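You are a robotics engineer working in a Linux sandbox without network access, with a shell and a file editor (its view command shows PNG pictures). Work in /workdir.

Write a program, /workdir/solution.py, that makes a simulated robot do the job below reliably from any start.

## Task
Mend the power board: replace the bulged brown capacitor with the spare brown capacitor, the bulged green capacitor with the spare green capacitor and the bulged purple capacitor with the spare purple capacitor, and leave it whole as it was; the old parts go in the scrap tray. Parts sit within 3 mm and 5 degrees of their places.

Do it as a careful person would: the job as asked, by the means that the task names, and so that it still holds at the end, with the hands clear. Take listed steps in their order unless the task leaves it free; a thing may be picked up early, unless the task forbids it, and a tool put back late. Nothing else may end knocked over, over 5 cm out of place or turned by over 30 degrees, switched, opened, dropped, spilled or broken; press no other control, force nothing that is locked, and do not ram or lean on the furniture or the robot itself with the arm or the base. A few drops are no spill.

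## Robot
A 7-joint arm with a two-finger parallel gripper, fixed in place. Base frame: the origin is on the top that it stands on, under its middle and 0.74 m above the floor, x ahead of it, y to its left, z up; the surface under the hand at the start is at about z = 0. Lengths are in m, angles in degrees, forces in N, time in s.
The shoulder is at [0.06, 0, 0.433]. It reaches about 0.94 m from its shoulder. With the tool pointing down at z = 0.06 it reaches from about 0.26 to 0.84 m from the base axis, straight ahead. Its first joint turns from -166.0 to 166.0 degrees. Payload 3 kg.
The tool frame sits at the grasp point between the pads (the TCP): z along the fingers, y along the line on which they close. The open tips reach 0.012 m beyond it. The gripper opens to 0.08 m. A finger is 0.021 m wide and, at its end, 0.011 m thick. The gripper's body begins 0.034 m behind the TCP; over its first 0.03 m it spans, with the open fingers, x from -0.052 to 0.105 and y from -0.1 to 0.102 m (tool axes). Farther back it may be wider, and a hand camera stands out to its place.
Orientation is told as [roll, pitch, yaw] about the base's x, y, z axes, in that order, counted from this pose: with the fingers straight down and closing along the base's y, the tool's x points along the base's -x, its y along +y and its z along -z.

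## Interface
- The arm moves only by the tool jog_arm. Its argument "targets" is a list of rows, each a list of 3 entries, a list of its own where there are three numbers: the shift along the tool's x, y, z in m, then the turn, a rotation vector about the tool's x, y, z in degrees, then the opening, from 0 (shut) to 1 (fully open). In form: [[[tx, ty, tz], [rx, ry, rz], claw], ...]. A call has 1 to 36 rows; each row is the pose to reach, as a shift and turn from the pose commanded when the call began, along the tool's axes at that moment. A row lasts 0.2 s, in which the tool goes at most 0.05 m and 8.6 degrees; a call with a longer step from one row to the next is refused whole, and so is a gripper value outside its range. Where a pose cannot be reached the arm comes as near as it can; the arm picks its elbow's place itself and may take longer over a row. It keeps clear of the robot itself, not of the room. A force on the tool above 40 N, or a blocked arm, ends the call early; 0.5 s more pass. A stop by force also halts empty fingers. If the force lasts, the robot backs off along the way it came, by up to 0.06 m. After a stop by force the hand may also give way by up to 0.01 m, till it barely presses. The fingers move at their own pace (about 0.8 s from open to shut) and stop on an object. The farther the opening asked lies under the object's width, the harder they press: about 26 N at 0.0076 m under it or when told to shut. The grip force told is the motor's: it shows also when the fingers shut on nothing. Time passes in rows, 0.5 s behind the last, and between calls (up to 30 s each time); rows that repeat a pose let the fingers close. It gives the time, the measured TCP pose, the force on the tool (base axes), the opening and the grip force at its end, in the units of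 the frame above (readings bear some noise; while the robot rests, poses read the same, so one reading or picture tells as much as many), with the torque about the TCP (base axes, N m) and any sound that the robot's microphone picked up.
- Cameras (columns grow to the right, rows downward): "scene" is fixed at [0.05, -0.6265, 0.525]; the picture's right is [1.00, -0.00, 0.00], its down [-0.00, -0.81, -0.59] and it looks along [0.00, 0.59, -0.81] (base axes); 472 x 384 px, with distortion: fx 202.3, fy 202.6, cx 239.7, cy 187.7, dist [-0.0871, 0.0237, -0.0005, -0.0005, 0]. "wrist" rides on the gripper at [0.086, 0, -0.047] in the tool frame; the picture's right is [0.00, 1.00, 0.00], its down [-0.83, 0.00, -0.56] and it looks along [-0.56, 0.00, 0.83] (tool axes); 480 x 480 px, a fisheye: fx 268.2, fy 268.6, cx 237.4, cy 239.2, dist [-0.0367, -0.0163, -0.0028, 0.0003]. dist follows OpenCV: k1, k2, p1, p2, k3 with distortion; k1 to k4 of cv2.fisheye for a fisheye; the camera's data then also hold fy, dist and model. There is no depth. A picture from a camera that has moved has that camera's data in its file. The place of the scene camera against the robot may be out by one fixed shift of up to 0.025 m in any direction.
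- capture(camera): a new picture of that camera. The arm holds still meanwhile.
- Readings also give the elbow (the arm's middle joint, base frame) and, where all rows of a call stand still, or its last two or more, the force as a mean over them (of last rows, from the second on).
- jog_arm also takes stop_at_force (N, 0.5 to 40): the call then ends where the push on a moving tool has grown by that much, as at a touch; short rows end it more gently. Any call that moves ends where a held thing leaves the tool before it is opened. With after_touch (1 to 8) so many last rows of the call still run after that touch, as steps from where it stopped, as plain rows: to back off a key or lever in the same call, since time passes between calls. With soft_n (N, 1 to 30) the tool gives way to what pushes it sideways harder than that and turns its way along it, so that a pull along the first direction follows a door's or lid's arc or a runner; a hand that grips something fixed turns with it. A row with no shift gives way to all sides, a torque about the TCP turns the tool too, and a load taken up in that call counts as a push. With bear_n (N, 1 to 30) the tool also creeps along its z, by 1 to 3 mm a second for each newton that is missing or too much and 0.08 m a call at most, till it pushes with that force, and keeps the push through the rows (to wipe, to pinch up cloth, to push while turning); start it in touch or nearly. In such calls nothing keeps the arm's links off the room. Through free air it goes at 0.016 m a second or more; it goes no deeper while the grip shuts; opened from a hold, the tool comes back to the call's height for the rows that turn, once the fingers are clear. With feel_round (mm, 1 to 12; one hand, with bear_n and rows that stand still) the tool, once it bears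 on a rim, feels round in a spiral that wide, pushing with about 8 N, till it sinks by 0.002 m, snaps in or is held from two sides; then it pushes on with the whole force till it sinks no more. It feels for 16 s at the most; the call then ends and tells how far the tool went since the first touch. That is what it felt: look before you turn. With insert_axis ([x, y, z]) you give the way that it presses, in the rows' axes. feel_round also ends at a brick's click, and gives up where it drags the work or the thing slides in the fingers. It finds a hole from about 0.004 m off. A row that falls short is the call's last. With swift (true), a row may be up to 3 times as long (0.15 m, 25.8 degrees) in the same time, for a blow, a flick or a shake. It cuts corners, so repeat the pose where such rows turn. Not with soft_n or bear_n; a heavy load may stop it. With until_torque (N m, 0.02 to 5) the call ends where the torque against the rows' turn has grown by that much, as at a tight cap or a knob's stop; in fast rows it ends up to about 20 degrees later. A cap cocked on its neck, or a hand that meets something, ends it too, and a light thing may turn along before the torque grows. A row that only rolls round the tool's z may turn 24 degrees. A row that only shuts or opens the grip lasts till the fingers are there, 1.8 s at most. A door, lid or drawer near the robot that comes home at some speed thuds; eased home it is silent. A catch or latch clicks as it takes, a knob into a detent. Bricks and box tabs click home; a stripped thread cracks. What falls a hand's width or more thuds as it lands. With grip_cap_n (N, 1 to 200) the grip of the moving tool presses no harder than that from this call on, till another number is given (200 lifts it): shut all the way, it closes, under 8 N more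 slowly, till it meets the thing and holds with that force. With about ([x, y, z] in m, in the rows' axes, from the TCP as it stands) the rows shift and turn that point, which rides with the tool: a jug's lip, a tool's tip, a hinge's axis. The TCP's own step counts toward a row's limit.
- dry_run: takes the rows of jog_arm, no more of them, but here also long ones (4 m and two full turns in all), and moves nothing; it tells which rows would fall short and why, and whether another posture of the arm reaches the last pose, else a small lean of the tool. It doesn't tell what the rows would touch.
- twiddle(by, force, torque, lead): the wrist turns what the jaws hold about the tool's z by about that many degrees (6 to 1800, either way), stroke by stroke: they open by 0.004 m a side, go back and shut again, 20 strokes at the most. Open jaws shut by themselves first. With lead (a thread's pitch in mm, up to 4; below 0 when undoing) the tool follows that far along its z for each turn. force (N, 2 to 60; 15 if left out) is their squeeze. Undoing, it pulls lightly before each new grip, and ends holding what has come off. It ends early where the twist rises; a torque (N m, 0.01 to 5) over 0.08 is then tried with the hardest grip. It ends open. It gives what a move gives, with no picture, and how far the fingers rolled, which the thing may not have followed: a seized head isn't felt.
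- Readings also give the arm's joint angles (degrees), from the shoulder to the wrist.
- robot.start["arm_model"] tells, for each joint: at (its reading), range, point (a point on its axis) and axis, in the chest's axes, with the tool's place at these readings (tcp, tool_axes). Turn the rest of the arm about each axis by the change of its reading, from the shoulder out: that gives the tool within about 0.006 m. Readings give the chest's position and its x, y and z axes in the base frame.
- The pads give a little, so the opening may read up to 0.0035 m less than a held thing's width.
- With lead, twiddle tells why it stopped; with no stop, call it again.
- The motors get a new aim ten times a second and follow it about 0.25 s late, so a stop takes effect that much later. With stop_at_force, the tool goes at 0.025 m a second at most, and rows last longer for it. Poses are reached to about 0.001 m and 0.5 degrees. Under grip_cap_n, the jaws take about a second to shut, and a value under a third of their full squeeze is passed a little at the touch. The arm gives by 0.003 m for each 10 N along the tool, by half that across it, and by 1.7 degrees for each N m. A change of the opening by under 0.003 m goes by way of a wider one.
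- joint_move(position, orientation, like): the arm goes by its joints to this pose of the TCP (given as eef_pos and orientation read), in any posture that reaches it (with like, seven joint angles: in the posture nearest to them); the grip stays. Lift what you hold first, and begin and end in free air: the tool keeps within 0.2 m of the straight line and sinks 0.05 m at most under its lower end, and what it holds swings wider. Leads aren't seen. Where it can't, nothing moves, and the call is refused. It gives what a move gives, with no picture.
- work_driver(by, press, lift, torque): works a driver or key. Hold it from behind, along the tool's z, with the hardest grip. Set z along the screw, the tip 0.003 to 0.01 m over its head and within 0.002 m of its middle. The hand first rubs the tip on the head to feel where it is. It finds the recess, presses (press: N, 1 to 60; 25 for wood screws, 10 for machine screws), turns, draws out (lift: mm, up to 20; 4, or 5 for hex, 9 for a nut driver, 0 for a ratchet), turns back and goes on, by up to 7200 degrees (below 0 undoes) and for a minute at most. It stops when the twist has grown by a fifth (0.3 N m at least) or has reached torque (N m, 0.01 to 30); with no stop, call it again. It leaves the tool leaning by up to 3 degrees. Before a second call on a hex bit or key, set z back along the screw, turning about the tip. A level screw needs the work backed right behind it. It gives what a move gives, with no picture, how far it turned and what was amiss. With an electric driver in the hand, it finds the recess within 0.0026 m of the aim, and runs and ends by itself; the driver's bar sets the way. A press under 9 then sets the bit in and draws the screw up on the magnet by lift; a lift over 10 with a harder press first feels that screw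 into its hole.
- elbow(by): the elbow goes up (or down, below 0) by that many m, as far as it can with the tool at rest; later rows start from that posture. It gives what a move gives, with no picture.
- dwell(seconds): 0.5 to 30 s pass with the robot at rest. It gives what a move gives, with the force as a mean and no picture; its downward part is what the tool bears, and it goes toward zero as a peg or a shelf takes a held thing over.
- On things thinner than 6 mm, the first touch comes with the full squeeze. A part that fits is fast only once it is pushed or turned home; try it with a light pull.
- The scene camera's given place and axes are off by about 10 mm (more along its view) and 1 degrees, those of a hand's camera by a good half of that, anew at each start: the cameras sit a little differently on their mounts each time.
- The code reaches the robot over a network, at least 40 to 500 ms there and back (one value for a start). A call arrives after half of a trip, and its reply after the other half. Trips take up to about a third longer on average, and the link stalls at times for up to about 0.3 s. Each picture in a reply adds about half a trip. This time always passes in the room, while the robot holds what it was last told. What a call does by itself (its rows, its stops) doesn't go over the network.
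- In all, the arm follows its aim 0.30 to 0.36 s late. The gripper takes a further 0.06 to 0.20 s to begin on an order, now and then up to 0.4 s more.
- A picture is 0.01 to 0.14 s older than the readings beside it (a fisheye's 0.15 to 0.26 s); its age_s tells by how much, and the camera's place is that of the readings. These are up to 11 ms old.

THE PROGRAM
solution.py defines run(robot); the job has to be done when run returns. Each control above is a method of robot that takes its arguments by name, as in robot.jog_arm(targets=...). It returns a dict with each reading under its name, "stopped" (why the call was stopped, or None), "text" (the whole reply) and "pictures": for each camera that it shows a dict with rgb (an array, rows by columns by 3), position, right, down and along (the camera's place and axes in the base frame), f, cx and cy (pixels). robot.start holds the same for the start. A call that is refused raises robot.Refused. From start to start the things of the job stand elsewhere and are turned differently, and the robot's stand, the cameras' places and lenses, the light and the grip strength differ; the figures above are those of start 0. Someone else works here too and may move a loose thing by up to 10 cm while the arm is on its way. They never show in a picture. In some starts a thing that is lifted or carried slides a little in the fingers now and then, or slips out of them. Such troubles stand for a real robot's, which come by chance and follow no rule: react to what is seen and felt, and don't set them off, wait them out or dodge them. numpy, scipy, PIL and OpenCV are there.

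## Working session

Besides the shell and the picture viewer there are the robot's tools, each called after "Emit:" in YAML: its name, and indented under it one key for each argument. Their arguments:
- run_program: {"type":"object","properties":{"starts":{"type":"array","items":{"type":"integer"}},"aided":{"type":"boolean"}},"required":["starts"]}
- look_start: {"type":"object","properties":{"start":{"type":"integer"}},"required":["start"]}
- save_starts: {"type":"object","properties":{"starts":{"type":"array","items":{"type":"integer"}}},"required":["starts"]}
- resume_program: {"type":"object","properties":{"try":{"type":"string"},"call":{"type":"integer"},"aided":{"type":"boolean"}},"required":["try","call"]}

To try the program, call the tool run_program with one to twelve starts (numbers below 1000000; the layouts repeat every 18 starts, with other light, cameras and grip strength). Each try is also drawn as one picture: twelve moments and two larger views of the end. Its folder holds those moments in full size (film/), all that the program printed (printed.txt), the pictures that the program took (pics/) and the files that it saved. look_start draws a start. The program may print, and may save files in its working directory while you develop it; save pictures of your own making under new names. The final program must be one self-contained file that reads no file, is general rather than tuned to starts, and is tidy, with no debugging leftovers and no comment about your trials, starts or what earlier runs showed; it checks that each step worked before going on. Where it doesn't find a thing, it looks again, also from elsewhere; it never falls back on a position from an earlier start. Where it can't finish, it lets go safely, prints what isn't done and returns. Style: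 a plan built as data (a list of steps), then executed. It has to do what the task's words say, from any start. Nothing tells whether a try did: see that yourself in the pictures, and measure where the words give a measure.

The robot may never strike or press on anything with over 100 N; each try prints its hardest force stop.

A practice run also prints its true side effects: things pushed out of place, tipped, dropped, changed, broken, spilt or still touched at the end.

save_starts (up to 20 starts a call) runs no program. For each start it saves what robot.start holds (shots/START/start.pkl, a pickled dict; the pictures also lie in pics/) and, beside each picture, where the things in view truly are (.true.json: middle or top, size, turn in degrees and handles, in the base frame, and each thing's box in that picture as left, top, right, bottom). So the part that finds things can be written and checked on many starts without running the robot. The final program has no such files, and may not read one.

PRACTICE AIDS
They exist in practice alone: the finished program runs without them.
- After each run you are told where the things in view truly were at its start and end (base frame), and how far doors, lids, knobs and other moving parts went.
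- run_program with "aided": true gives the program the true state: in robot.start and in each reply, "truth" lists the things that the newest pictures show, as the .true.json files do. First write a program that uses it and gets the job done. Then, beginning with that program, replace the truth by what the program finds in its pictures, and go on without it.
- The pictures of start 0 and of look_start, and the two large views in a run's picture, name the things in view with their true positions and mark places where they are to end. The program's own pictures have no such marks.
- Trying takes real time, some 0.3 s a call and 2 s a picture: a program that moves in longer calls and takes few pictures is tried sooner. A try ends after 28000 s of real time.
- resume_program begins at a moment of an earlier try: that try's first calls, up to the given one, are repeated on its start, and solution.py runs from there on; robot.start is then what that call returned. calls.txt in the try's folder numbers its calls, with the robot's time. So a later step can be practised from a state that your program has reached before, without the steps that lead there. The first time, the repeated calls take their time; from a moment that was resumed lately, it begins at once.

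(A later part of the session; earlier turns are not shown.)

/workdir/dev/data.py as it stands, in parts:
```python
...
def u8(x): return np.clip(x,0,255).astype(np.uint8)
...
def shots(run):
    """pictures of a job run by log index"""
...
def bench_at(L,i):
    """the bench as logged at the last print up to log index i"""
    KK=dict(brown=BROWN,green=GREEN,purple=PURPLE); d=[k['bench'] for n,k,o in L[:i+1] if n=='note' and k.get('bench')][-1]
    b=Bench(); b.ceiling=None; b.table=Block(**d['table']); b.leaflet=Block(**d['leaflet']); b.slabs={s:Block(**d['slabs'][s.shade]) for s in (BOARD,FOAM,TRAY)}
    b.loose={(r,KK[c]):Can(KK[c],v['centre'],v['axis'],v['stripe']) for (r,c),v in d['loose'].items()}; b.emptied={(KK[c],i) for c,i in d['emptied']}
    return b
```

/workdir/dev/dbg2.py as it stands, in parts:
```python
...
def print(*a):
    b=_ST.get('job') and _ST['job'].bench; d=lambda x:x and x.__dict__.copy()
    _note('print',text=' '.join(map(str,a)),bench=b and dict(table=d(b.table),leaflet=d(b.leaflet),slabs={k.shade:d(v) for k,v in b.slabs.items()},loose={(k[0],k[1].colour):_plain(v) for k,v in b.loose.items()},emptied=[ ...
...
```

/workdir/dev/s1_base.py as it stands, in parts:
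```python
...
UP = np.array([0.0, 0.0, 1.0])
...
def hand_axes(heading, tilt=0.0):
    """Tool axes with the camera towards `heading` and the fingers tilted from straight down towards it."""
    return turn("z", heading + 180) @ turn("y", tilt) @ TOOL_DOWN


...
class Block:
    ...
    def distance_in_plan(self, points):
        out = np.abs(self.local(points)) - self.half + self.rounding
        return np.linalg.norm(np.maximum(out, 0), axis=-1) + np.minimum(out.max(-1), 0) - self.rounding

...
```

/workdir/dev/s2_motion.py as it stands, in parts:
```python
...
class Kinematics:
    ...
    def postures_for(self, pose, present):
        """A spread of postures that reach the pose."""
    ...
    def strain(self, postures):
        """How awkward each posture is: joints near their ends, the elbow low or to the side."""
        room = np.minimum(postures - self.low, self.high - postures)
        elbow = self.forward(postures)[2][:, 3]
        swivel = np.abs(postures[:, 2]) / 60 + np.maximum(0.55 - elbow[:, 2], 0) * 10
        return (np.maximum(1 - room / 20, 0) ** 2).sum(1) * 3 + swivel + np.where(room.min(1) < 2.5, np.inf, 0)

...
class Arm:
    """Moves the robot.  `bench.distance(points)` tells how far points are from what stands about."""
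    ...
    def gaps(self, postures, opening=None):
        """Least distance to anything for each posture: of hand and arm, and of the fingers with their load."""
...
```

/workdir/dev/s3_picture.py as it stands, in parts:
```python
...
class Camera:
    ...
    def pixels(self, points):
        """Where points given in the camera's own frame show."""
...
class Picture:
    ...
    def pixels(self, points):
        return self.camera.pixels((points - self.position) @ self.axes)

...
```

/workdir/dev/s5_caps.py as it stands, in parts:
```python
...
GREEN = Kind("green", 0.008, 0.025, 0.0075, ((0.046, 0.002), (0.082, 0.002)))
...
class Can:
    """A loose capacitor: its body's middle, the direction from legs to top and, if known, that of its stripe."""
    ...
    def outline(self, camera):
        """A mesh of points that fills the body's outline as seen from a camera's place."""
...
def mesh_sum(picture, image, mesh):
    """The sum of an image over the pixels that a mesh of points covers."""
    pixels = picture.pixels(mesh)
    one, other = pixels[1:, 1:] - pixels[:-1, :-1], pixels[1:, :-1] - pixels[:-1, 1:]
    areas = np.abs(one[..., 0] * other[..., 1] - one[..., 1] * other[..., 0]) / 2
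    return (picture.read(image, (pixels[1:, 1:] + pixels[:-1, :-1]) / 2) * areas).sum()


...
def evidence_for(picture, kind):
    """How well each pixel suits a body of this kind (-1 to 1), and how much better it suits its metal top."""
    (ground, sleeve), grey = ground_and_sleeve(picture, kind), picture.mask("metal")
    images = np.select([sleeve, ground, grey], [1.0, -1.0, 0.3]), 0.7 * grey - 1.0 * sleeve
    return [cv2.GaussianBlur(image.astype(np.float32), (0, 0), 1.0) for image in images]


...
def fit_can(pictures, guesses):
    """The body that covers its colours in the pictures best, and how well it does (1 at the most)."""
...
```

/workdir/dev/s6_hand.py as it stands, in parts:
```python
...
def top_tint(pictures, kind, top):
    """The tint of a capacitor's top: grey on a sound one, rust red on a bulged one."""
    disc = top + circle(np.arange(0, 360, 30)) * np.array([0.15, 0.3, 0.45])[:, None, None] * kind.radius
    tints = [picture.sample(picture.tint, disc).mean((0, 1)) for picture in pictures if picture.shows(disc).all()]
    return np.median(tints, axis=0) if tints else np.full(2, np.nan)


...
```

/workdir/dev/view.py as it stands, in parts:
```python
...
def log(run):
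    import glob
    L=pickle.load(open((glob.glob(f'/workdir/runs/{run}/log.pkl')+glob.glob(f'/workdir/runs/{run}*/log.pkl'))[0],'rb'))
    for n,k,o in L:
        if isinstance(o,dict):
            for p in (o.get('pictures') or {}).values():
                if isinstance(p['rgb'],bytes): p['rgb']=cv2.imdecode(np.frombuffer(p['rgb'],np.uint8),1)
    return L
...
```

Emit:
run_program:
  starts: [0,1,2,3,4,5,6,7,8,9]
  aided: true

```text
start 0: the program ran to its end; ended at 400 s after 300 calls; force stops 0; side effects: none; picture: runs/043_start0/film.png
truly, at the start (base frame, m): dead power board middle [0.132, -0.31, 0.031], turned -88.0 degrees; spare brown capacitor middle [-0.025, -0.457, 0.009], turned 95.0 degrees; spare green capacitor middle [0.081, -0.522, 0.008], turned -114.0 degrees; spare purple capacitor middle [0.057, -0.653, 0.006], turned 5.0 degrees; bulged brown capacitor middle [0.095, -0.282, 0.045], turned -88.0 degrees; bulged green capacitor middle [0.136, -0.356, 0.041], turned -88.0 degrees; bulged purple capacitor middle [0.099, -0.392, 0.039], turned -88.0 degrees; scrap top [0.168, -0.542, 0.004], turned -92.0 degrees; repair leaflet middle [0.417, -0.479, 0.133], turned -80.0 degrees; orange plug middle [0.328, -0.216, 0.009], turned -90.0 degrees; red plug middle [0.328, -0.181, 0.009], turned -90.0 degrees; orange lead middle [0.441, -0.216, 0.006]; red lead middle [0.441, -0.181, 0.006]; purple plug middle [0.328, -0.146, 0.009], turned -90.0 degrees; purple lead middle [0.441, -0.146, 0.006]; pink plug middle [0.328, -0.111, 0.009], turned -90.0 degrees
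truly, at the end (base frame, m): dead power board middle [0.132, -0.31, 0.031], turned -88.0 degrees; spare brown capacitor middle [0.095, -0.282, 0.043], turned -88.0 degrees; spare green capacitor middle [0.081, -0.522, 0.008], turned -114.0 degrees; spare purple capacitor middle [0.057, -0.653, 0.006], turned 5.0 degrees; bulged brown capacitor middle [0.176, -0.576, 0.013], turned -149.0 degrees; bulged green capacitor middle [0.136, -0.356, 0.047], turned -88.0 degrees; bulged purple capacitor middle [0.099, -0.392, 0.039], turned -88.0 degrees; scrap top [0.168, -0.542, 0.004], turned -92.0 degrees; scrap tray middle [0.168, -0.542, 0.014], turned -92.0 degrees; dust blower middle [0.313, -0.735, 0.059], turned 90.0 degrees; spares tray middle [-0.028, -0.593, 0.007], turned -105.0 degrees; repair leaflet middle [0.417, -0.479, 0.133], turned -80.0 degrees; dusting brush middle [0.383, -0.73, 0.065], turned 90.0 degrees; swab tube middle [0.313, -0.805, 0.047], turned -90.0 degrees; screen spray middle [0.383, -0.8, 0.062], turned -90.0 degrees; yellow screen cloth middle [0.051, -0.949, 0.019]
7 of 12 cpu 35 MB 261 ['DROP bulged green [ 136. -356.  100.]', 'the fingers are empty', 'the bulged green capacitor has slipped out of the fingers', 'the bulged green capacitor is not to be seen', 'Not done: put the bulged green capacitor in the scrap tray; seat the spare green capacitor; put the bulged purple capacitor in the scrap tray; seat the spare purple capacitor; check the mended board']

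start 1: the program ran to its end; ended at 1048 s after 693 calls; force stops 0; side effects: none; picture: runs/043_start1/film.png
truly, at the start (base frame, m): dead power board middle [0.276, 0.129, 0.031], turned 22.0 degrees; spare brown capacitor middle [0.607, 0.282, 0.009], turned -49.0 degrees; spare green capacitor middle [0.524, 0.257, 0.008], turned 29.0 degrees; spare purple capacitor middle [0.587, 0.34, 0.006], turned -93.0 degrees; bulged brown capacitor middle [0.262, 0.084, 0.045], turned 22.0 degrees; bulged green capacitor middle [0.318, 0.148, 0.041], turned 22.0 degrees; bulged purple capacitor middle [0.364, 0.125, 0.039], turned 22.0 degrees; scrap top [0.418, 0.41, 0.004], turned 36.0 degrees; repair leaflet middle [0.169, 0.516, 0.133], turned 40.0 degrees; dusting brush middle [0.351, 0.681, 0.065], turned -135.0 degrees; dust blower middle [0.404, 0.635, 0.059], turned -135.0 degrees; scrap tray middle [0.418, 0.41, 0.014], turned 36.0 degrees; orange plug middle [0.027, 0.279, 0.009], turned 45.0 degrees; screen spray middle [0.401, 0.73, 0.062], turned 45.0 degrees; swab tube middle [0.454, 0.684, 0.047], turned 45.0 degrees; red plug middle [0.002, 0.254, 0.009], turned 45.0 degrees
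truly, at the end (base frame, m): dead power board middle [0.276, 0.129, 0.031], turned 22.0 degrees; spare brown capacitor middle [0.262, 0.084, 0.043], turned 22.0 degrees; spare green capacitor middle [0.319, 0.148, 0.04], turned 22.0 degrees; spare purple capacitor middle [0.364, 0.125, 0.038], turned 22.0 degrees; bulged green capacitor middle [0.395, 0.365, 0.012], turned -148.0 degrees; scrap top [0.418, 0.411, 0.004], turned 36.0 degrees; spares tray middle [0.465, 0.286, 0.007], turned 48.0 degrees; scrap tray middle [0.418, 0.411, 0.014], turned 36.0 degrees; orange plug middle [0.027, 0.279, 0.009], turned 45.0 degrees; red plug middle [0.002, 0.254, 0.009], turned 45.0 degrees; repair leaflet middle [0.169, 0.516, 0.133], turned 40.0 degrees
12 of 12 cpu 66 MB 286 ['DROP spare brown [504. 161.  53.]', 'the fingers are empty', 'the spare brown capacitor has slipped out of the fingers', 'DROP spare brown [346. 174. 364.]', 'the fingers are empty', 'the spare brown capacitor has slipped out of the fingers']

start 2: the program ran to its end; ended at 498 s after 394 calls; force stops 0; side effects: none; picture: runs/043_start2/film.png
truly, at the start (base frame, m): dead power board middle [0.304, -0.003, 0.031], turned -19.0 degrees; spare brown capacitor middle [0.698, -0.089, 0.009], turned 180.0 degrees; spare green capacitor middle [0.484, -0.149, 0.023], turned -55.0 degrees; spare purple capacitor middle [0.632, -0.053, 0.006], turned -173.0 degrees; bulged brown capacitor middle [0.264, -0.028, 0.045], turned -19.0 degrees; bulged green capacitor middle [0.349, -0.016, 0.041], turned -19.0 degrees; bulged purple capacitor middle [0.368, -0.063, 0.039], turned -19.0 degrees; scrap top [0.57, 0.069, 0.004], turned -24.0 degrees; repair leaflet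 middle [0.472, 0.301, 0.133], turned -5.0 degrees; scrap tray middle [0.57, 0.069, 0.014], turned -24.0 degrees; dust blower middle [0.735, 0.213, 0.059], turned 180.0 degrees; dusting brush middle [0.73, 0.283, 0.065], turned 180.0 degrees; spares tray middle [0.552, -0.136, 0.007], turned 6.0 degrees; swab tube middle [0.805, 0.213, 0.047], turned 0.0 degrees; orange plug middle [0.216, 0.228, 0.009], turned 0.0 degrees
truly, at the end (base frame, m): dead power board middle [0.304, -0.003, 0.031], turned -19.0 degrees; spare brown capacitor middle [0.211, -0.187, 0.009], turned 127.0 degrees; spare green capacitor middle [0.484, -0.149, 0.023], turned -55.0 degrees; bulged brown capacitor middle [0.578, 0.077, 0.013], turned 31.0 degrees; bulged green capacitor middle [0.349, -0.016, 0.041], turned -19.0 degrees; bulged purple capacitor middle [0.368, -0.063, 0.039], turned -19.0 degrees; scrap top [0.57, 0.069, 0.004], turned -24.0 degrees; spares tray middle [0.552, -0.136, 0.007], turned 6.0 degrees
6 of 12 cpu 102 MB 258 ['DROP spare brown [279. -37. 143.]', 'the fingers are empty', 'the spare brown capacitor has slipped out of the fingers', 'the spare brown capacitor cannot be got at', 'the spare brown capacitor cannot be got at', 'the spare brown capacitor cannot be got at', 'the spare brown capacitor cannot be got at', 'the spare brown capacitor cannot be got at', 'the spare brown capacitor cannot be got at', 'the spare brown capacitor cannot be got at', 'Not done: seat the spare brown capacitor; put the bulged green capacitor in the scrap tray; seat the spare green capacitor; put the bulged purple capacitor in the scrap tray; seat the spare purple capacitor; check the mended board']

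start 3: the program ran to its end; ended at 736 s after 597 calls; force stops 0; side effects: none; picture: runs/043_start3/film.png
truly, at the start (base frame, m): dead power board middle [0.233, -0.183, 0.031], turned -46.0 degrees; spare brown capacitor middle [0.2, -0.361, 0.009], turned -30.0 degrees; spare green capacitor middle [0.034, -0.301, 0.008], turned 129.0 degrees; spare purple capacitor middle [0.276, -0.518, 0.006], turned 17.0 degrees; bulged brown capacitor middle [0.186, -0.186, 0.045], turned -46.0 degrees; bulged green capacitor middle [0.267, -0.215, 0.041], turned -46.0 degrees; bulged purple capacitor middle [0.263, -0.265, 0.039], turned -46.0 degrees; scrap top [0.417, -0.323, 0.004], turned -49.0 degrees; spares tray middle [0.339, -0.46, 0.007], turned -48.0 degrees; scrap tray middle [0.417, -0.323, 0.014], turned -49.0 degrees; dust blower middle [0.635, -0.334, 0.059], turned 135.0 degrees; repair leaflet middle [0.505, -0.105, 0.133], turned -49.0 degrees
truly, at the end (base frame, m): dead power board middle [0.233, -0.183, 0.031], turned -46.0 degrees; spare brown capacitor middle [0.187, -0.186, 0.043], turned -46.0 degrees; spare green capacitor middle [0.267, -0.215, 0.04], turned -46.0 degrees; spare purple capacitor middle [0.263, -0.265, 0.038], turned -46.0 degrees; bulged brown capacitor middle [0.401, -0.334, 0.013], turned 121.0 degrees; bulged green capacitor middle [0.402, -0.272, 0.012], turned 0.0 degrees; bulged purple capacitor middle [0.438, -0.347, 0.01], turned 111.0 degrees; scrap top [0.417, -0.323, 0.004], turned -49.0 degrees; scrap tray middle [0.417, -0.323, 0.014], turned -49.0 degrees; repair leaflet middle [0.505, -0.105, 0.133], turned -49.0 degrees; orange plug middle [0.279, 0.044, 0.009], turned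 -45.0 degrees; spares tray middle [0.339, -0.46, 0.007], turned -47.0 degrees; red plug middle [0.254, 0.069, 0.009], turned -45.0 degrees; purple plug middle [0.229, 0.093, 0.009], turned -45.0 degrees; pink plug middle [0.204, 0.118, 0.009], turned -45.0 degrees; orange lead middle [0.359, 0.124, 0.006]
12 of 12 cpu 61 MB 284 ['DROP spare brown [ 201. -357.   60.]', 'the fingers are empty', 'the spare brown capacitor has slipped out of the fingers', 'DROP spare green [ 340. -458.   80.]', 'the fingers are empty', 'the spare green capacitor has slipped out of the fingers']

start 4: the program ran to its end; ended at 780 s after 587 calls; force stops 0; side effects: none; picture: runs/043_start4/film.png
truly, at the start (base frame, m): dead power board middle [0.304, -0.046, 0.031], turned 8.0 degrees; spare brown capacitor middle [0.464, 0.087, 0.009], turned -92.0 degrees; spare green capacitor middle [0.538, -0.181, 0.008], turned -151.0 degrees; spare purple capacitor middle [0.458, -0.186, 0.006], turned 157.0 degrees; bulged brown capacitor middle [0.279, -0.085, 0.045], turned 8.0 degrees; bulged green capacitor middle [0.349, -0.038, 0.041], turned 8.0 degrees; bulged purple capacitor middle [0.388, -0.071, 0.039], turned 8.0 degrees; scrap top [0.569, 0.054, 0.004], turned -1.0 degrees; repair leaflet middle [0.478, 0.262, 0.133], turned 8.0 degrees; scrap tray middle [0.569, 0.054, 0.014], turned -1.0 degrees; dust blower middle [0.735, 0.213, 0.059], turned 180.0 degrees; dusting brush middle [0.73, 0.283, 0.065], turned 180.0 degrees; spares tray middle [0.603, -0.078, 0.007], turned 4.0 degrees; swab tube middle [0.805, 0.213, 0.047], turned 0.0 degrees; screen spray middle [0.8, 0.283, 0.062], turned 0.0 degrees; orange plug middle [0.216, 0.228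, 0.009], turned 0.0 degrees
truly, at the end (base frame, m): dead power board middle [0.304, -0.046, 0.031], turned 8.0 degrees; spare brown capacitor middle [0.279, -0.086, 0.043], turned 8.0 degrees; spare green capacitor middle [0.349, -0.038, 0.04], turned 8.0 degrees; spare purple capacitor middle [0.388, -0.071, 0.038], turned 8.0 degrees; bulged brown capacitor middle [0.589, 0.034, 0.013], turned -55.0 degrees; bulged green capacitor middle [0.539, 0.084, 0.012], turned -14.0 degrees; bulged purple capacitor middle [0.528, 0.029, 0.01], turned 150.0 degrees; scrap top [0.569, 0.054, 0.004], turned -1.0 degrees; scrap tray middle [0.569, 0.054, 0.014], turned -1.0 degrees; spares tray middle [0.603, -0.078, 0.007], turned 4.0 degrees; repair leaflet middle [0.478, 0.262, 0.133], turned 8.0 degrees; orange plug middle [0.216, 0.228, 0.009], turned 0.0 degrees; red plug middle [0.181, 0.228, 0.009], turned 0.0 degrees; purple plug middle [0.146, 0.228, 0.009], turned 0.0 degrees; pink plug middle [0.111, 0.228, 0.009], turned 0.0 degrees
12 of 12 cpu 58 MB 285 ['the spare green capacitor is no longer where it was', 'DROP spare purple [561. -81.  76.]', 'the fingers are empty', 'the spare purple capacitor has slipped out of the fingers']

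start 5: the program ran to its end; ended at 722 s after 497 calls; force stops 0; side effects: none; picture: runs/043_start5/film.png
truly, at the start (base frame, m): dead power board middle [0.297, 0.108, 0.031], turned -24.0 degrees; spare brown capacitor middle [0.459, -0.021, 0.009], turned -19.0 degrees; spare green capacitor middle [0.724, 0.064, 0.008], turned 37.0 degrees; spare purple capacitor middle [0.422, -0.048, 0.006], turned -91.0 degrees; bulged brown capacitor middle [0.255, 0.087, 0.045], turned -24.0 degrees; bulged green capacitor middle [0.34, 0.091, 0.041], turned -24.0 degrees; bulged purple capacitor middle [0.356, 0.043, 0.039], turned -24.0 degrees; scrap top [0.589, 0.175, 0.004], turned -9.0 degrees; spares tray middle [0.562, 0.011, 0.007], turned 5.0 degrees
truly, at the end (base frame, m): dead power board middle [0.297, 0.108, 0.031], turned -24.0 degrees; spare brown capacitor middle [0.255, 0.087, 0.043], turned -24.0 degrees; spare green capacitor middle [0.34, 0.091, 0.04], turned -24.0 degrees; spare purple capacitor middle [0.356, 0.043, 0.038], turned -23.0 degrees; bulged brown capacitor middle [0.595, 0.19, 0.013], turned -149.0 degrees; bulged green capacitor middle [0.538, 0.154, 0.012], turned 122.0 degrees; scrap top [0.59, 0.175, 0.004], turned -9.0 degrees; spares tray middle [0.561, 0.012, 0.007], turned 4.0 degrees; scrap tray middle [0.59, 0.175, 0.014], turned -9.0 degrees; orange plug middle [0.216, 0.328, 0.009], turned 0.0 degrees; repair leaflet middle [0.476, 0.38, 0.133], turned 5.0 degrees; red plug middle [0.181, 0.328, 0.009], turned 0.0 degrees; purple plug middle [0.146, 0.328, 0.009], turned 0.0 degrees; pink plug middle [0.111, 0.328, 0.009], turned 0.0 degrees; white plug middle [0.076, 0.328, 0.009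], turned 0.0 degrees; orange lead middle [0.216, 0.441, 0.006]
12 of 12 cpu 51 MB 277 []

start 6: the program ran to its end; ended at 739 s after 546 calls; force stops 0; side effects: none; picture: runs/043_start6/film.png
truly, at the start (base frame, m): dead power board middle [0.328, 0.121, 0.031], turned -22.0 degrees; spare brown capacitor middle [0.579, 0.069, 0.009], turned -22.0 degrees; spare green capacitor middle [0.619, -0.068, 0.008], turned 172.0 degrees; spare purple capacitor middle [0.391, -0.032, 0.006], turned -15.0 degrees; bulged brown capacitor middle [0.287, 0.099, 0.045], turned -22.0 degrees; bulged green capacitor middle [0.371, 0.106, 0.041], turned -22.0 degrees; bulged purple capacitor middle [0.389, 0.058, 0.039], turned -22.0 degrees; scrap top [0.599, 0.162, 0.004], turned 2.0 degrees; scrap tray middle [0.599, 0.162, 0.014], turned 2.0 degrees; repair leaflet middle [0.483, 0.385, 0.133], turned 4.0 degrees; spares tray middle [0.555, 0.003, 0.007], turned 0.0 degrees; dust blower middle [0.735, 0.313, 0.059], turned 180.0 degrees
truly, at the end (base frame, m): dead power board middle [0.328, 0.121, 0.031], turned -22.0 degrees; spare brown capacitor middle [0.287, 0.099, 0.043], turned -22.0 degrees; spare green capacitor middle [0.371, 0.106, 0.04], turned -22.0 degrees; spare purple capacitor middle [0.389, 0.058, 0.038], turned -22.0 degrees; bulged brown capacitor middle [0.578, 0.154, 0.013], turned -180.0 degrees; bulged green capacitor middle [0.625, 0.176, 0.012], turned 29.0 degrees; bulged purple capacitor middle [0.623, 0.146, 0.01], turned 61.0 degrees; scrap top [0.598, 0.162, 0.004], turned 2.0 degrees; spares tray middle [0.555, 0.004, 0.007], turned 0.0 degrees; scrap tray middle [0.598, 0.162, 0.014], turned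 2.0 degrees; repair leaflet middle [0.483, 0.385, 0.133], turned 4.0 degrees; orange plug middle [0.216, 0.328, 0.009], turned 0.0 degrees; red plug middle [0.181, 0.328, 0.009], turned 0.0 degrees; purple plug middle [0.146, 0.328, 0.009], turned 0.0 degrees; pink plug middle [0.111, 0.328, 0.009], turned 0.0 degrees; orange lead middle [0.216, 0.441, 0.006]
12 of 12 cpu 53 MB 280 ['DROP bulged brown [289.  99. 138.]', 'the fingers are empty', 'the bulged brown capacitor has slipped out of the fingers', 'DROP bulged brown [273.  72.  90.]', 'the fingers are empty', 'the bulged brown capacitor has slipped out of the fingers']

start 7: the program ran to its end; ended at 754 s after 666 calls; force stops 0; side effects: none; picture: runs/043_start7/film.png
truly, at the start (base frame, m): dead power board middle [0.298, 0.02, 0.031], turned -13.0 degrees; spare brown capacitor middle [0.697, -0.048, 0.009], turned -95.0 degrees; spare green capacitor middle [0.68, -0.182, 0.008], turned -118.0 degrees; spare purple capacitor middle [0.778, -0.008, 0.007], turned -16.0 degrees; bulged brown capacitor middle [0.26, -0.008, 0.045], turned -13.0 degrees; bulged green capacitor middle [0.343, 0.012, 0.041], turned -13.0 degrees; bulged purple capacitor middle [0.368, -0.033, 0.039], turned -13.0 degrees; scrap top [0.526, 0.048, 0.004], turned 13.0 degrees; repair leaflet middle [0.472, 0.282, 0.133], turned 6.0 degrees; scrap tray middle [0.526, 0.048, 0.014], turned 13.0 degrees; dusting brush middle [0.73, 0.283, 0.065], turned 180.0 degrees; dust blower middle [0.735, 0.213, 0.059], turned -180.0 degrees; orange plug middle [0.216, 0.228, 0.009], turned 0.0 degrees; red plug middle [0.181, 0.228, 0.009], turned 0.0 degrees; orange lead middle [0.216, 0.341, 0.006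]; red lead middle [0.181, 0.341, 0.006]
truly, at the end (base frame, m): dead power board middle [0.298, 0.02, 0.031], turned -13.0 degrees; spare brown capacitor middle [0.26, -0.008, 0.043], turned -13.0 degrees; spare green capacitor middle [0.343, 0.012, 0.04], turned -13.0 degrees; spare purple capacitor middle [0.368, -0.033, 0.038], turned -13.0 degrees; bulged brown capacitor middle [0.513, 0.064, 0.013], turned 165.0 degrees; bulged green capacitor middle [0.541, 0.025, 0.012], turned -14.0 degrees; bulged purple capacitor middle [0.567, 0.062, 0.01], turned -116.0 degrees; scrap top [0.526, 0.048, 0.004], turned 13.0 degrees; scrap tray middle [0.526, 0.048, 0.014], turned 13.0 degrees; spares tray middle [0.524, -0.095, 0.007], turned -2.0 degrees; repair leaflet middle [0.472, 0.282, 0.133], turned 6.0 degrees; orange plug middle [0.216, 0.228, 0.009], turned 0.0 degrees; red plug middle [0.181, 0.228, 0.009], turned 0.0 degrees; purple plug middle [0.146, 0.228, 0.009], turned 0.0 degrees; pink plug middle [0.111, 0.228, 0.009], turned 0.0 degrees; orange lead middle [0.216, 0.341, 0.006]
12 of 12 cpu 67 MB 287 ['DROP spare brown [699. -49.  60.]', 'the fingers are empty', 'the spare brown capacitor has slipped out of the fingers', 'DROP spare brown [259. -11.  68.]', 'the fingers are empty', 'the spare brown capacitor has slipped out of the fingers']

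start 8: the program ran to its end; ended at 779 s after 539 calls; force stops 0; side effects: none; picture: runs/043_start8/film.png
truly, at the start (base frame, m): dead power board middle [0.31, 0.024, 0.031], turned 34.0 degrees; spare brown capacitor middle [0.586, -0.118, 0.009], turned -59.0 degrees; spare green capacitor middle [0.531, -0.127, 0.008], turned -117.0 degrees; spare purple capacitor middle [0.709, -0.033, 0.007], turned 149.0 degrees; bulged brown capacitor middle [0.305, -0.022, 0.045], turned 34.0 degrees; bulged green capacitor middle [0.348, 0.051, 0.041], turned 34.0 degrees; bulged purple capacitor middle [0.397, 0.038, 0.039], turned 34.0 degrees; scrap top [0.569, 0.096, 0.004], turned 7.0 degrees; spares tray middle [0.574, -0.042, 0.007], turned 4.0 degrees; scrap tray middle [0.569, 0.096, 0.014], turned 7.0 degrees
truly, at the end (base frame, m): dead power board middle [0.31, 0.024, 0.031], turned 34.0 degrees; spare brown capacitor middle [0.305, -0.022, 0.043], turned 34.0 degrees; spare green capacitor middle [0.348, 0.052, 0.04], turned 34.0 degrees; spare purple capacitor middle [0.397, 0.039, 0.038], turned 34.0 degrees; bulged brown capacitor middle [0.57, 0.097, 0.013], turned -59.0 degrees; bulged green capacitor middle [0.605, 0.099, 0.012], turned -13.0 degrees; bulged purple capacitor middle [0.543, 0.068, 0.01], turned 96.0 degrees; scrap top [0.57, 0.096, 0.004], turned 7.0 degrees; scrap tray middle [0.57, 0.096, 0.014], turned 7.0 degrees; spares tray middle [0.574, -0.042, 0.007], turned 4.0 degrees; repair leaflet middle [0.472, 0.327, 0.133], turned -4.0 degrees; orange plug middle [0.216, 0.278, 0.009], turned 0.0 degrees; red plug middle [0.181, 0.278, 0.009], turned 0.0 degrees; purple plug middle [0.146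, 0.278, 0.009], turned 0.0 degrees; pink plug middle [0.111, 0.278, 0.009], turned 0.0 degrees; orange lead middle [0.216, 0.391, 0.006]
12 of 12 cpu 53 MB 280 ['DROP spare brown [ 415. -141.   84.]', 'the fingers are empty', 'the spare brown capacitor has slipped out of the fingers', 'DROP bulged green [347.  52.  64.]']

start 9: the program ran to its end; ended at 666 s after 445 calls; force stops 0; side effects: rc old brown was dropped, not set down; picture: runs/043_start9/film.png
truly, at the start (base frame, m): dead power board middle [0.3, 0.088, 0.031], turned -4.0 degrees; spare brown capacitor middle [0.506, 0.004, 0.009], turned -36.0 degrees; spare green capacitor middle [0.576, 0.04, 0.023], turned -70.0 degrees; spare purple capacitor middle [0.457, -0.018, 0.006], turned -90.0 degrees; bulged brown capacitor middle [0.268, 0.054, 0.045], turned -4.0 degrees; bulged green capacitor middle [0.346, 0.086, 0.041], turned -4.0 degrees; bulged purple capacitor middle [0.377, 0.046, 0.039], turned -4.0 degrees; scrap top [0.525, 0.175, 0.004], turned 0.0 degrees; spares tray middle [0.607, 0.006, 0.007], turned 2.0 degrees
truly, at the end (base frame, m): dead power board middle [0.3, 0.088, 0.031], turned -4.0 degrees; spare brown capacitor middle [0.267, 0.054, 0.043], turned -4.0 degrees; spare green capacitor middle [0.346, 0.086, 0.04], turned -4.0 degrees; spare purple capacitor middle [0.377, 0.046, 0.038], turned -4.0 degrees; bulged brown capacitor middle [0.539, 0.167, 0.013], turned -103.0 degrees; bulged green capacitor middle [0.481, 0.19, 0.012], turned 29.0 degrees; bulged purple capacitor middle [0.55, 0.21, 0.01], turned -60.0 degrees; scrap top [0.525, 0.174, 0.004], turned 0.0 degrees; scrap tray middle [0.525, 0.174, 0.014], turned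 0.0 degrees; repair leaflet middle [0.481, 0.37, 0.133], turned -5.0 degrees; orange plug middle [0.216, 0.328, 0.009], turned 0.0 degrees; red plug middle [0.181, 0.328, 0.009], turned 0.0 degrees; spares tray middle [0.607, 0.008, 0.007], turned 5.0 degrees; purple plug middle [0.146, 0.328, 0.009], turned 0.0 degrees; pink plug middle [0.111, 0.328, 0.009], turned 0.0 degrees; white plug middle [0.076, 0.328, 0.009], turned 0.0 degrees
12 of 12 cpu 46 MB 274 ['DROP bulged brown [512. 176. 128.]', 'the fingers are empty', 'the bulged brown capacitor has slipped out of the fingers', 'DROP spare brown [465. -60.  56.]', 'the fingers are empty', 'the spare brown capacitor has slipped out of the fingers']
```

```bash
cd /workdir/dev; cat data.py | head -70; python tr.py 043_start0 -q | sed -n '/DROP/,$p' | head -50; python tr.py 043_start2 -q | sed -n '/DROP/,$p' | cut -c1-220 | head -50
```

```text
import glob,pickle,os
exec(''.join(open(f'/workdir/dev/{f}').read() for f in sorted(os.listdir('/workdir/dev')) if f[0]=='s' and f[1].isdigit() and f.endswith('.py')))
from view import sheet,log
np.set_printoptions(precision=3,suppress=True,linewidth=170)
def pose_of(o): return np.array(o['eef_pos']),axes_from_angles(o['orientation'])
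class D:
    def __init__(s,n=None,run=None):
        L=log(run or (f'018_start{n}' if n<2 else f'019_start{n}' if n<10 else f'020_start{n}')+'/'); s.L=L; st=s.start=L[0][2]
        s.cam=Camera(st['pictures']['wrist'],pose_of(st)); s.scam=Camera(st['pictures']['scene']); s.scene=Picture(st['pictures']['scene']['rgb'],s.scam)
        s.P={}; s.all=[]; last=st
        for i,(c,k,o) in enumerate(L):
            if c=='T': s.T=o; s.th=k['th']
            elif c=='capture' and 'wrist' in o['pictures']:
                p=Picture(o['pictures']['wrist']['rgb'],s.cam,pose_of(last),last['opening']); p.i=i; p.truth={t['name']:t for t in o.get('truth') or []}; p.raw=o['pictures']['wrist']['rgb']; s.P.setdefault(k.get('name'),[]).append(p); s.all.append(p)
            elif isinstance(o,dict) and 'eef_pos' in o: last=o
def u8(x): return np.clip(x,0,255).astype(np.uint8)
def calibrated(n):
    import pickle
    f=f'/workdir/v/cal{n}.pkl'; d=D(n); S=d.P['survey'][:3]
    if os.path.exists(f): d.cam.offset,d.cam.axes,B=pickle.load(open(f,'rb')); B={k:Block(**v) for k,v in B.items()}
    else:
        b=fit_rim(d.P['board']+S[:2],BOARD,find_slab(S,BOARD),(16,8,3,3),True)[0]; t=fit_rim(S,MAT,find_table(S),(8,3),sides=((1,-1),),count=120)[0]
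        B=dict(board=b,table=t,foam=find_slab(S,FOAM),tray=find_slab(S,TRAY),leaflet=find_leaflet(S,t))
        pickle.dump((d.cam.offset,d.cam.axes,{k:v.__dict__ for k,v in B.items()}),open(f,'wb'))
    d.B=B; return d
def bench_of(d):
    b=Bench(); B=d.B; b.table=B['table']; b.leaflet=B['leaflet']; bd=B['board']
    b.slabs={BOARD:replace(bd,heading=bd.heading+180*(abs(wrap(bd.heading-d.T['dead power board']['yaw']))>90)),FOAM:B['foam'],TRAY:B['tray']}; b.ceiling=None
    for k in KINDS:
        t=d.T[f'spare {k.colour} capacitor']; ax=UP if t['tilt']<45 else level(t['yaw']+90); b.loose[k]=Can(k,np.array(t['centre'])+ax*0.003,ax)
    return b
class Fake:
    def __init__(s,d): s.start=d.start
def shots(run):
    """pictures of a job run by log index"""
    L=log(run); st=L[0][2]; P={}
    for i,(n,k,o) in enumerate(L):
        if n=='capture' and 'pose' in k:
            cam=Camera(st['pictures']['wrist']); cam.offset,cam.axes,cam.gain=k['offset'],k['axes'],k['gain']
            P[i]=(o,cam,k)
    class G:
        ids=list(P); log=L
        def __getitem__(s,i):
            o,cam,k=P[i]; p=Picture(o['pictures']['wrist']['rgb'],cam,k['pose'],k['opening']); p.truth={t['name']:t for t in o.get('truth') or []}; p.i=i; p.opening=k['opening']; return p
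    return G()
def bench_at(L,i):
    """the bench as logged at the last print up to log index i"""
    KK=dict(brown=BROWN,green=GREEN,purple=PURPLE); d=[k['bench'] for n,k,o in L[:i+1] if n=='note' and k.get('bench')][-1]
    b=Bench(); b.ceiling=None; b.table=Block(**d['table']); b.leaflet=Block(**d['leaflet']); b.slabs={s:Block(**d['slabs'][s.shade]) for s in (BOARD,FOAM,TRAY)}
    b.loose={(r,KK[c]):Can(KK[c],v['centre'],v['axis'],v['stripe']) for (r,c),v in d['loose'].items()}; b.emptied={(KK[c],i) for c,i in d['emptied']}
    return b
244 >>> DROP bulged green [ 136. -356.  100.]
248 >>> the fingers are empty
249 == recover ()
250 >>> the bulged green capacitor has slipped out of the fingers
253 == take_out_old (green)
254 == inspect ((bulged green) [ 136.3 -356.3   99.5])
264     fit_can (can(green [ 136.3 -355.4   40.8] U) 0.162)
265     fit_can (can(green [  93.3 -280.6   46. ] U) 5.23e-06)
266     fit_can (can(green [ 138.3 -273.7   48.7] U) 5.03e-06)
267     fit_can (can(green [ 105.4 -317.7   28.8] U) -0.602)
268 == survey (0)
281 == inspect ((bulged green) [  80.1 -525.8    8. ])
290     fit_can (can(green [ 177.8 -579.1   12. ] 122) -0.0154)
291     fit_can (can(green [  82.  -417.2   12.5] U) 5.78e-06)
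292     fit_can (can(green [  57.5 -648.6   12.5] U) -0.361)
293     fit_can (can(green [   6.6 -530.1   24.8] U) 8e-06)
294 == inspect ((bulged green) [ 336.8 -772.     8. ])
302     fit_can (can(green [ 303.7 -819.6   12.5] U) 5.38e-06)
303     fit_can (can(green [ 293.5 -703.1   12.5] U) 5.39e-06)
304     fit_can (can(green [ 262.2 -777.1   12.5] U) 5.36e-06)
305 == inspect ((bulged green) [ 304.  -811.1    8. ])
313     fit_can (can(green [ 330.1 -789.4   12.5] U) 5.85e-06)
314     fit_can (can(green [ 321.7 -673.    12.5] U) 6.57e-06)
315     fit_can (can(green [ 243.1 -757.3   12.5] U) 5.44e-06)
316 == inspect ((bulged green) [ 132.3 -310.5   29.8])
326     fit_can (can(green [ 136.6 -357.    41.2] U) 0.0624)
327     fit_can (can(green [ 196.9 -191.1    5.6] 152) -0.596)
328     fit_can (can(green [ 197.8 -266.8   12.7] U) 7.48e-06)
329     fit_can (can(green [ 150.8 -306.5   35. ] U) -0.403)
330 == inspect ((bulged green) [ 166.9 -541.7   28. ])
339     fit_can (can(green [ 181.4 -413.8   11.5] U) 6.52e-06)
340     fit_can (can(green [ 178.1 -578.7   12.1] 121) -0.069)
341     fit_can (can(green [  76.5 -528.3    4.5] 131) 0.108)
342 == survey (0.08)
356 == inspect ((bulged green) [  80.  -525.7    8. ])
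365     fit_can (can(green [  81.3 -417.4   11.5] U) 5.83e-06)
366     fit_can (can(green [ 178.1 -578.9   11.9] 124) -0.0217)
367     fit_can (can(green [ -35.2 -526.5    5. ] -174) -0.618)
368     fit_can (can(green [  35.8 -574.6   17.3] U) -0.0985)
369 == inspect ((bulged green) [ 338.4 -758.     8. ])
375     fit_can (can(green [ 301.7 -828.6   12.5] U) 5.4e-06)
376     fit_can (can(green [ 290.3 -712.1   12.5] U) 5.38e-06)
377     fit_can (can(green [ 263.  -763.1   12.5] U) 5.39e-06)
378 == inspect ((bulged green) [ 304.1 -811.1    8. ])
383     fit_can (can(green [ 329.8 -789.2   12.5] U) 5.83e-06)
384     fit_can (can(green [ 319.7 -700.6    8. ] 62) 3.31e-06)
385     fit_can (can(green [ 243.7 -757.5   12.5] U) 5.41e-06)
386 == inspect ((bulged green) [ 132.3 -310.5   29.8])
396     fit_can (can(green [ 136.5 -356.1   40. ] U) 0.0622)
397     fit_can (can(green [ 197.  -191.     5.5] 152) -0.593)
237 >>> DROP spare brown [279. -37. 143.]
241 >>> the fingers are empty
242 == recover ()
243 >>> the spare brown capacitor has slipped out of the fingers
245 == take_spare (brown)
246 == pick_up ((spare brown))
247 == inspect ((spare brown) [279.4 -37.3 143.1])
248   dry: would fall short: row 1 (row 1: joint 6, 7 at its end (1 is at the shoulder); short by 0.022 m and 35.0 degrees; another posture of the arm reaches th
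258     fit_can (can(brown [335.  -51.3  38.1] U) -0.138)
259     fit_can (can(brown [294.7  61.8  37.3] 159) -0.00463)
260     fit_can (can(brown [206.  -49.9  12.4] U) -0.064)
261     fit_can (can(brown [211.9 -14.3  36.5] U) -0.611)
262 == survey (0)
275 == inspect ((spare brown) [ 216.2 -183.8    9. ])
285     fit_can (can(brown [ 213.6 -186.     9.9] 38) 0.703)
302 >>> the spare brown capacitor cannot be got at
303 == recover ()
306 == take_spare (brown)
307 == pick_up ((spare brown))
308 == inspect ((spare brown) [ 213.6 -186.     9.9])
318     fit_can (can(brown [ 213.3 -185.6   12.2] 38) 0.615)
335 >>> the spare brown capacitor cannot be got at
336 == recover ()
339 == take_spare (brown)
340 == pick_up ((spare brown))
341 == inspect ((spare brown) [ 213.3 -185.6   12.2])
351     fit_can (can(brown [ 213.1 -186.4   10.5] 39) 0.589)
368 >>> the spare brown capacitor cannot be got at
369 == recover ()
372 == take_spare (brown)
373 == pick_up ((spare brown))
374 == inspect ((spare brown) [ 213.1 -186.4   10.5])
384     fit_can (can(brown [ 213.1 -185.6   12.5] 39) 0.591)
401 >>> the spare brown capacitor cannot be got at
402 == recover ()
405 == take_spare (brown)
406 == pick_up ((spare brown))
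407 == inspect ((spare brown) [ 213.1 -185.6   12.5])
417     fit_can (can(brown [ 213.3 -185.9   11. ] 39) 0.632)
434 >>> the spare brown capacitor cannot be got at
435 == recover ()
438 == take_spare (brown)
439 == pick_up ((spare brown))
440 == inspect ((spare brown) [ 213.3 -185.9   11. ])
450     fit_can (can(brown [ 213.1 -185.9   11.7] 38) 0.605)
467 >>> the spare brown capacitor cannot be got at
468 == recover ()
471 == take_spare (brown)
472 == pick_up ((spare brown))
473 == inspect ((spare brown) [ 213.1 -185.9   11.7])
```

```bash
cd /workdir/dev; python tr.py 043_start2 284 302 | cut -c1-330; python - <<'E'
from data import *
G=shots('043_start0'); print([i for i in G.ids if 250<i<268])
H=shots('043_start2')
a=[i for i in G.ids if 250<i<268]; b=[i for i in H.ids if 275<i<286]
ims=[u8(G[i].rgb) for i in a]+[u8(H[i].rgb) for i in b]
cv2.imwrite('../v/a.png',np.vstack([np.hstack(ims[:2]),np.hstack(ims[2:4])])[...,::-1])
b=bench_at(H.log,303); print(b.table, b.table.distance_in_plan(np.array([.213,-.186,0])))
E
```

```text
284   capture
285     fit_can (can(brown [ 213.6 -186.     9.9] 38) 0.703)
287   c209 t254 jog_a  [ 219.9 -194.    86. ] [  0   5 -45] F [-0.3  0.6 -0.9] op25.9  
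288   c210 t256 jog_a  [ 219.9 -194.    86.1] [  0   5 -45] F [ 0.1  0.  -0.8] op25.9  
289   c211 t257 jog_a  [ 219.9 -194.    86.1] [  0   5 -45] F [ 0.2 -0.2 -0.2] op25.9  
290   c212 t259 jog_a  [ 219.9 -194.    86.1] [  0   5 -45] F [-0.3 -0.3  0.4] op25.9  
291   c213 t260 jog_a  [ 219.9 -194.    86.1] [  0   5 -45] F [ 0.  -0.4  0.9] op25.9  
292   c214 t262 jog_a  [ 219.9 -194.    86. ] [  0   5 -45] F [ 1.1 -0.1  0.2] op22.9  
293   c215 t264 jog_a  [ 219.9 -194.    86. ] [  0   5 -45] F [ 0.2 -0.9  0.4] op22.9  
294   c216 t266 jog_a  [ 219.9 -194.    86. ] [  0   5 -45] F [ 0.6  0.3 -0.4] op22.9  
295   c217 t268 jog_a  [ 219.9 -194.    86. ] [  0   5 -45] F [-0.6  0.9 -0.3] op22.9  
296   c218 t270 jog_a  [ 219.9 -194.    86. ] [  0   5 -45] F [-1.   0.6  0.3] op22.9  
297   c219 t271 jog_a  [ 219.9 -194.    86. ] [  0   5 -45] F [-1.2  0.2  0.2] op21.0  
298   c220 t273 jog_a  [ 219.9 -194.    86. ] [  0   5 -45] F [0.4 0.5 0. ] op21.0  
299   c221 t275 jog_a  [ 219.9 -194.    86. ] [  0   5 -45] F [ 0.2 -0.3  0.9] op21.0  
300   c222 t277 jog_a  [ 219.9 -194.    86. ] [  0   5 -45] F [-0.6 -0.8  0.6] op21.0  
301   c223 t279 jog_a  [ 219.9 -194.    86. ] [  0   5 -45] F [ 0.  -0.4 -0.4] op21.0  
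302 >>> the spare brown capacitor cannot be got at
[259, 263]
Block(centre=array([0.698, 0.126]), heading=np.float64(359.9679495262588), half=(0.9, 0.33), top=0.0, bottom=-1.0, rounding=0.0) -0.01807135842220542
```

View /workdir/v/a.png

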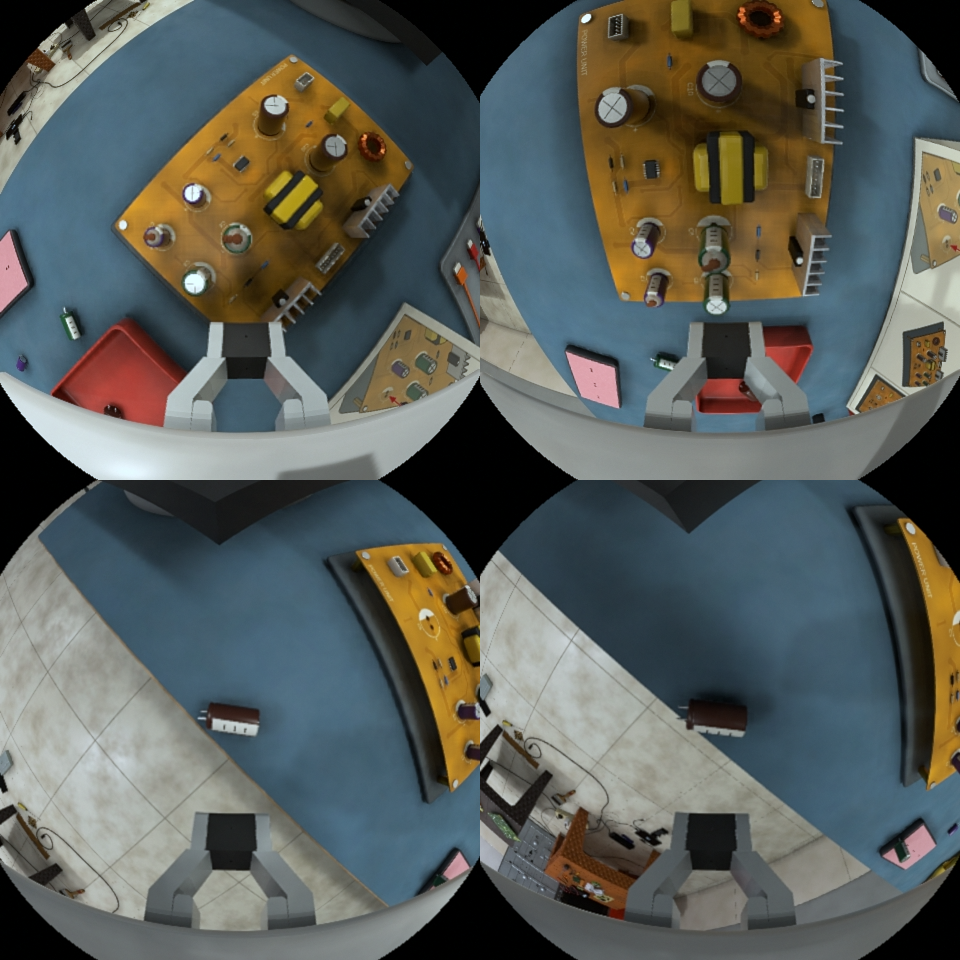

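```bash
cd /workdir/dev; cat insp.py evins.py; python - <<'E'
from data import *
G=shots('043_start0'); ims=[]
can=Can(GREEN,np.array([.1363,-.3555,.0483]),UP)
for ids in ((259,263),[i for i in G.ids if 316<i<326]):
  P=[G[i] for i in ids]
  for p in P:
    body,lid=evidence_for(p,GREEN); c=p.pixels(can.centre).astype(int); s=np.s_[c[1]-40:c[1]+40,c[0]-40:c[0]+40]
    g=lambda x:np.repeat(u8(x[s]*127+127)[...,None],3,2)
    ims.append(cv2.resize(np.vstack([u8(p.rgb[s]),g(body),g(lid)]),None,fx=3.5,fy=3.5,interpolation=cv2.INTER_NEAREST))
    o=can.outline(p.position); a=mesh_sum(p,np.ones(body.shape),o); print(a,mesh_sum(p,body,o)/a,mesh_sum(p,body>0.6,o)/a,mesh_sum(p,lid,can.lid())/a, top_tint([p],GREEN,can.top))
  print(fit_can(P,[can]))
cv2.imwrite('../v/a.png',np.hstack(ims)[...,::-1])
H=shots('043_start2'); b=bench_at(H.log,303)
class F: start=H.log[0][2]
arm=Arm(F,b)
for h in (38,218):
    pose=np.array([.213,-.186,.0145]),hand_axes(h); q=arm.kinematics.postures_for(pose,arm.posture); print(len(q),arm.kinematics.strain(q),arm.gaps(q,0.026))
E
```

```text
"""collect all inspections of logged runs -> ../v/insp.pkl"""
from data import *
import sys
KK=dict(brown=BROWN,green=GREEN,purple=PURPLE)
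def collect(runs):
    out=[]
    for run in runs:
        S=shots(run); L=S.log
        for i,(n,k,o) in enumerate(L):
            if n=='note' and k['tag']=='enter' and k['name']=='inspect':
                ids=[]
                for j in range(i+1,len(L)):
                    if L[j][0]=='note': break
                    if j in S.ids: ids.append(j)
                if not ids: continue
                d=[kk['bench'] for m,kk,oo in L[:i+1] if m=='note' and kk.get('bench')]
                d=d[-1] if d else None
                out.append(dict(run=run,i=i,name=tuple(k['args'][0]),point=k['args'][1],bench=d,start=L[0][2]['pictures']['wrist'],
                    pics=[(L[j][2]['pictures']['wrist']['rgb'],L[j][1],{t['name']:t for t in L[j][2].get('truth') or []}) for j in ids]))
    return out
def pictures_of(e):
    P=[]
    for rgb,k,t in e['pics']:
        cam=Camera(e['start']); cam.offset,cam.axes,cam.gain=k['offset'],k['axes'],k['gain']; p=Picture(rgb,cam,k['pose'],k['opening']); p.truth=t; P.append(p)
    return P
def bench_from(e): return bench_at([('note',dict(bench=e['bench']),None)],0)
if __name__=='__main__':
    runs=sorted(os.path.basename(os.path.dirname(f)) for a in sys.argv[1:] for f in glob.glob(f'../runs/{a}_start*/log.pkl'))
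    E=collect(runs); lay=lambda e:int(e['run'].split('start')[1])%18
    B={lay(e):dict(e['bench'],loose={},emptied=[]) for e in E if e['bench']}
    for e in E: e['bench']=e['bench'] or B.get(lay(e))
    E=[e for e in E if e['bench']]; print(len(E)); pickle.dump(E,open('../v/insp.pkl','wb'))
"""replay inspections offline: quality of true and false fits"""
from insp import *
from multiprocessing import Pool
E=pickle.load(open('../v/insp.pkl','rb'))
def one(e):
    P=pictures_of(e); bench=bench_from(e); role,c=e['name']; kind=KK[c]; point=e['point']; floor=bench.floor_under(point)
    T=[np.array(t['centre']) for p in P for n,t in p.truth.items() if c in n and 'capacitor' in n and t['centre'][2]<0.036]
    T=[t for t in T if apart(t,point)<0.1]
    near=leads(P[:1],kind,lambda q:bench.within_reach(q)&(apart(q,point)<0.13),floor)
    near=[l for l in near if all(apart(l,bench.socket(kind,i))>1.6*kind.radius for i in (0,1))][:4]
    out=[]
    for lead in near:
        showing=[p for p in P if p.shows(lead)] or P[:1]
        heights={bench.floor_under(lead+level(h)*0.015) for h in ALL_ROUND}
        can,q=fit_can(showing,ways_to_rest(kind,P[0],lead,heights))
        d=min([apart(can.centre,t) for t in T],default=1)
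        if all(apart(can.centre,bench.socket(kind,i))>1.6*kind.radius for i in (0,1)): out.append((round(float(q),2),round(float(d)*1000,1),len(showing),(can.centre*1000).round()))
    return e['run'],e['i'],role,c,bool(T),out
if __name__=='__main__':
    R=Pool(8).map(one,E); pickle.dump(R,open('../v/evins.pkl','wb'))
    for role in ('bulged','spare'):
        for c in KK:
            rs=[r for r in R if r[2:4]==(role,c)]
            good=[max([o[0] for o in r[5] if o[1]<7],default=0) for r in rs if r[4]]
            err=[min([o[1] for o in r[5] if o[1]<7],default=np.nan) for r in rs if r[4]]
            print(role,c,len(good),'true',np.sort(good)[:8],'median',np.median(good),'err',np.nanmean(err).round(1),'not first',sum(r[4] and (not r[5] or r[5][0][1]>7) for r in rs),'false',np.sort([o[0] for r in rs for o in r[5] if o[1]>=7])[::-1][:8])
    for r in R:
        if r[4] and max([o[0] for o in r[5] if o[1]<7],default=0)<0.45 or any(o[1]>=7 and o[0]>0.28 for o in r[5]): print(r)
566.6057931304075 0.12422411013965469 0.01571456832762589 0.1893478742194736 [ 0.312 -0.32 ]
1384.7993728636407 -0.020881412945353613 0.049121790706042265 0.10496713502074105 [ 0.216 -0.262]
(Can(kind=Kind(colour='green', radius=0.008, length=0.025, pitch=0.0075, sockets=((0.046, 0.002), (0.082, 0.002))), centre=array([ 0.136, -0.356,  0.047]), axis=array([0., 0., 1.]), stripe=None), np.float64(0.15589356192962212))
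772.8224111896458 -0.08846474223692283 0.016124287535440075 0.10654503427239052 [ 0.292 -0.345]
1368.8554158853162 -0.0524596146819488 0.04957077126775721 0.09603148660811614 [ 0.218 -0.266]
(Can(kind=Kind(colour='green', radius=0.008, length=0.025, pitch=0.0075, sockets=((0.046, 0.002), (0.082, 0.002))), centre=array([ 0.136, -0.355,  0.046]), axis=array([0., 0., 1.]), stripe=None), np.float64(0.05218399122491533))
23 [0.214 0.262 0.473 0.158 0.211 1.443 0.785 1.204   inf   inf   inf   inf   inf   inf 0.296 0.218 0.492 0.215 0.143 0.194 0.31  0.232 0.367] (array([-0.019, -0.019, -0.019, -0.019, -0.019, -0.019, -0.019, -0.019, -0.022, -0.026, -0.029, -0.028, -0.029, -0.029, -0.019, -0.019, -0.019, -0.019, -0.019, -0.019,
       -0.019, -0.019, -0.019]), array([0.002, 0.003, 0.002, 0.002, 0.002, 0.002, 0.002, 0.002, 0.003, 0.003, 0.003, 0.003, 0.002, 0.003, 0.003, 0.003, 0.003, 0.003, 0.003, 0.003, 0.003, 0.003, 0.003]))
20 [0.313 0.401 0.203 0.197 0.229 0.39  0.157 0.3     inf   inf   inf   inf   inf   inf   inf   inf   inf 0.42  0.405 0.421] (array([-0.019, -0.019, -0.019, -0.019, -0.019, -0.019, -0.019, -0.019, -0.028, -0.027, -0.023, -0.029, -0.019, -0.029, -0.029, -0.024, -0.024, -0.019, -0.019, -0.019]), array([0.003, 0.002, 0.002, 0.002, 0.002, 0.002, 0.002, 0.002, 0.003, 0.002, 0.003, 0.003, 0.002, 0.003, 0.003, 0.002, 0.003, 0.003, 0.003, 0.002]))
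```

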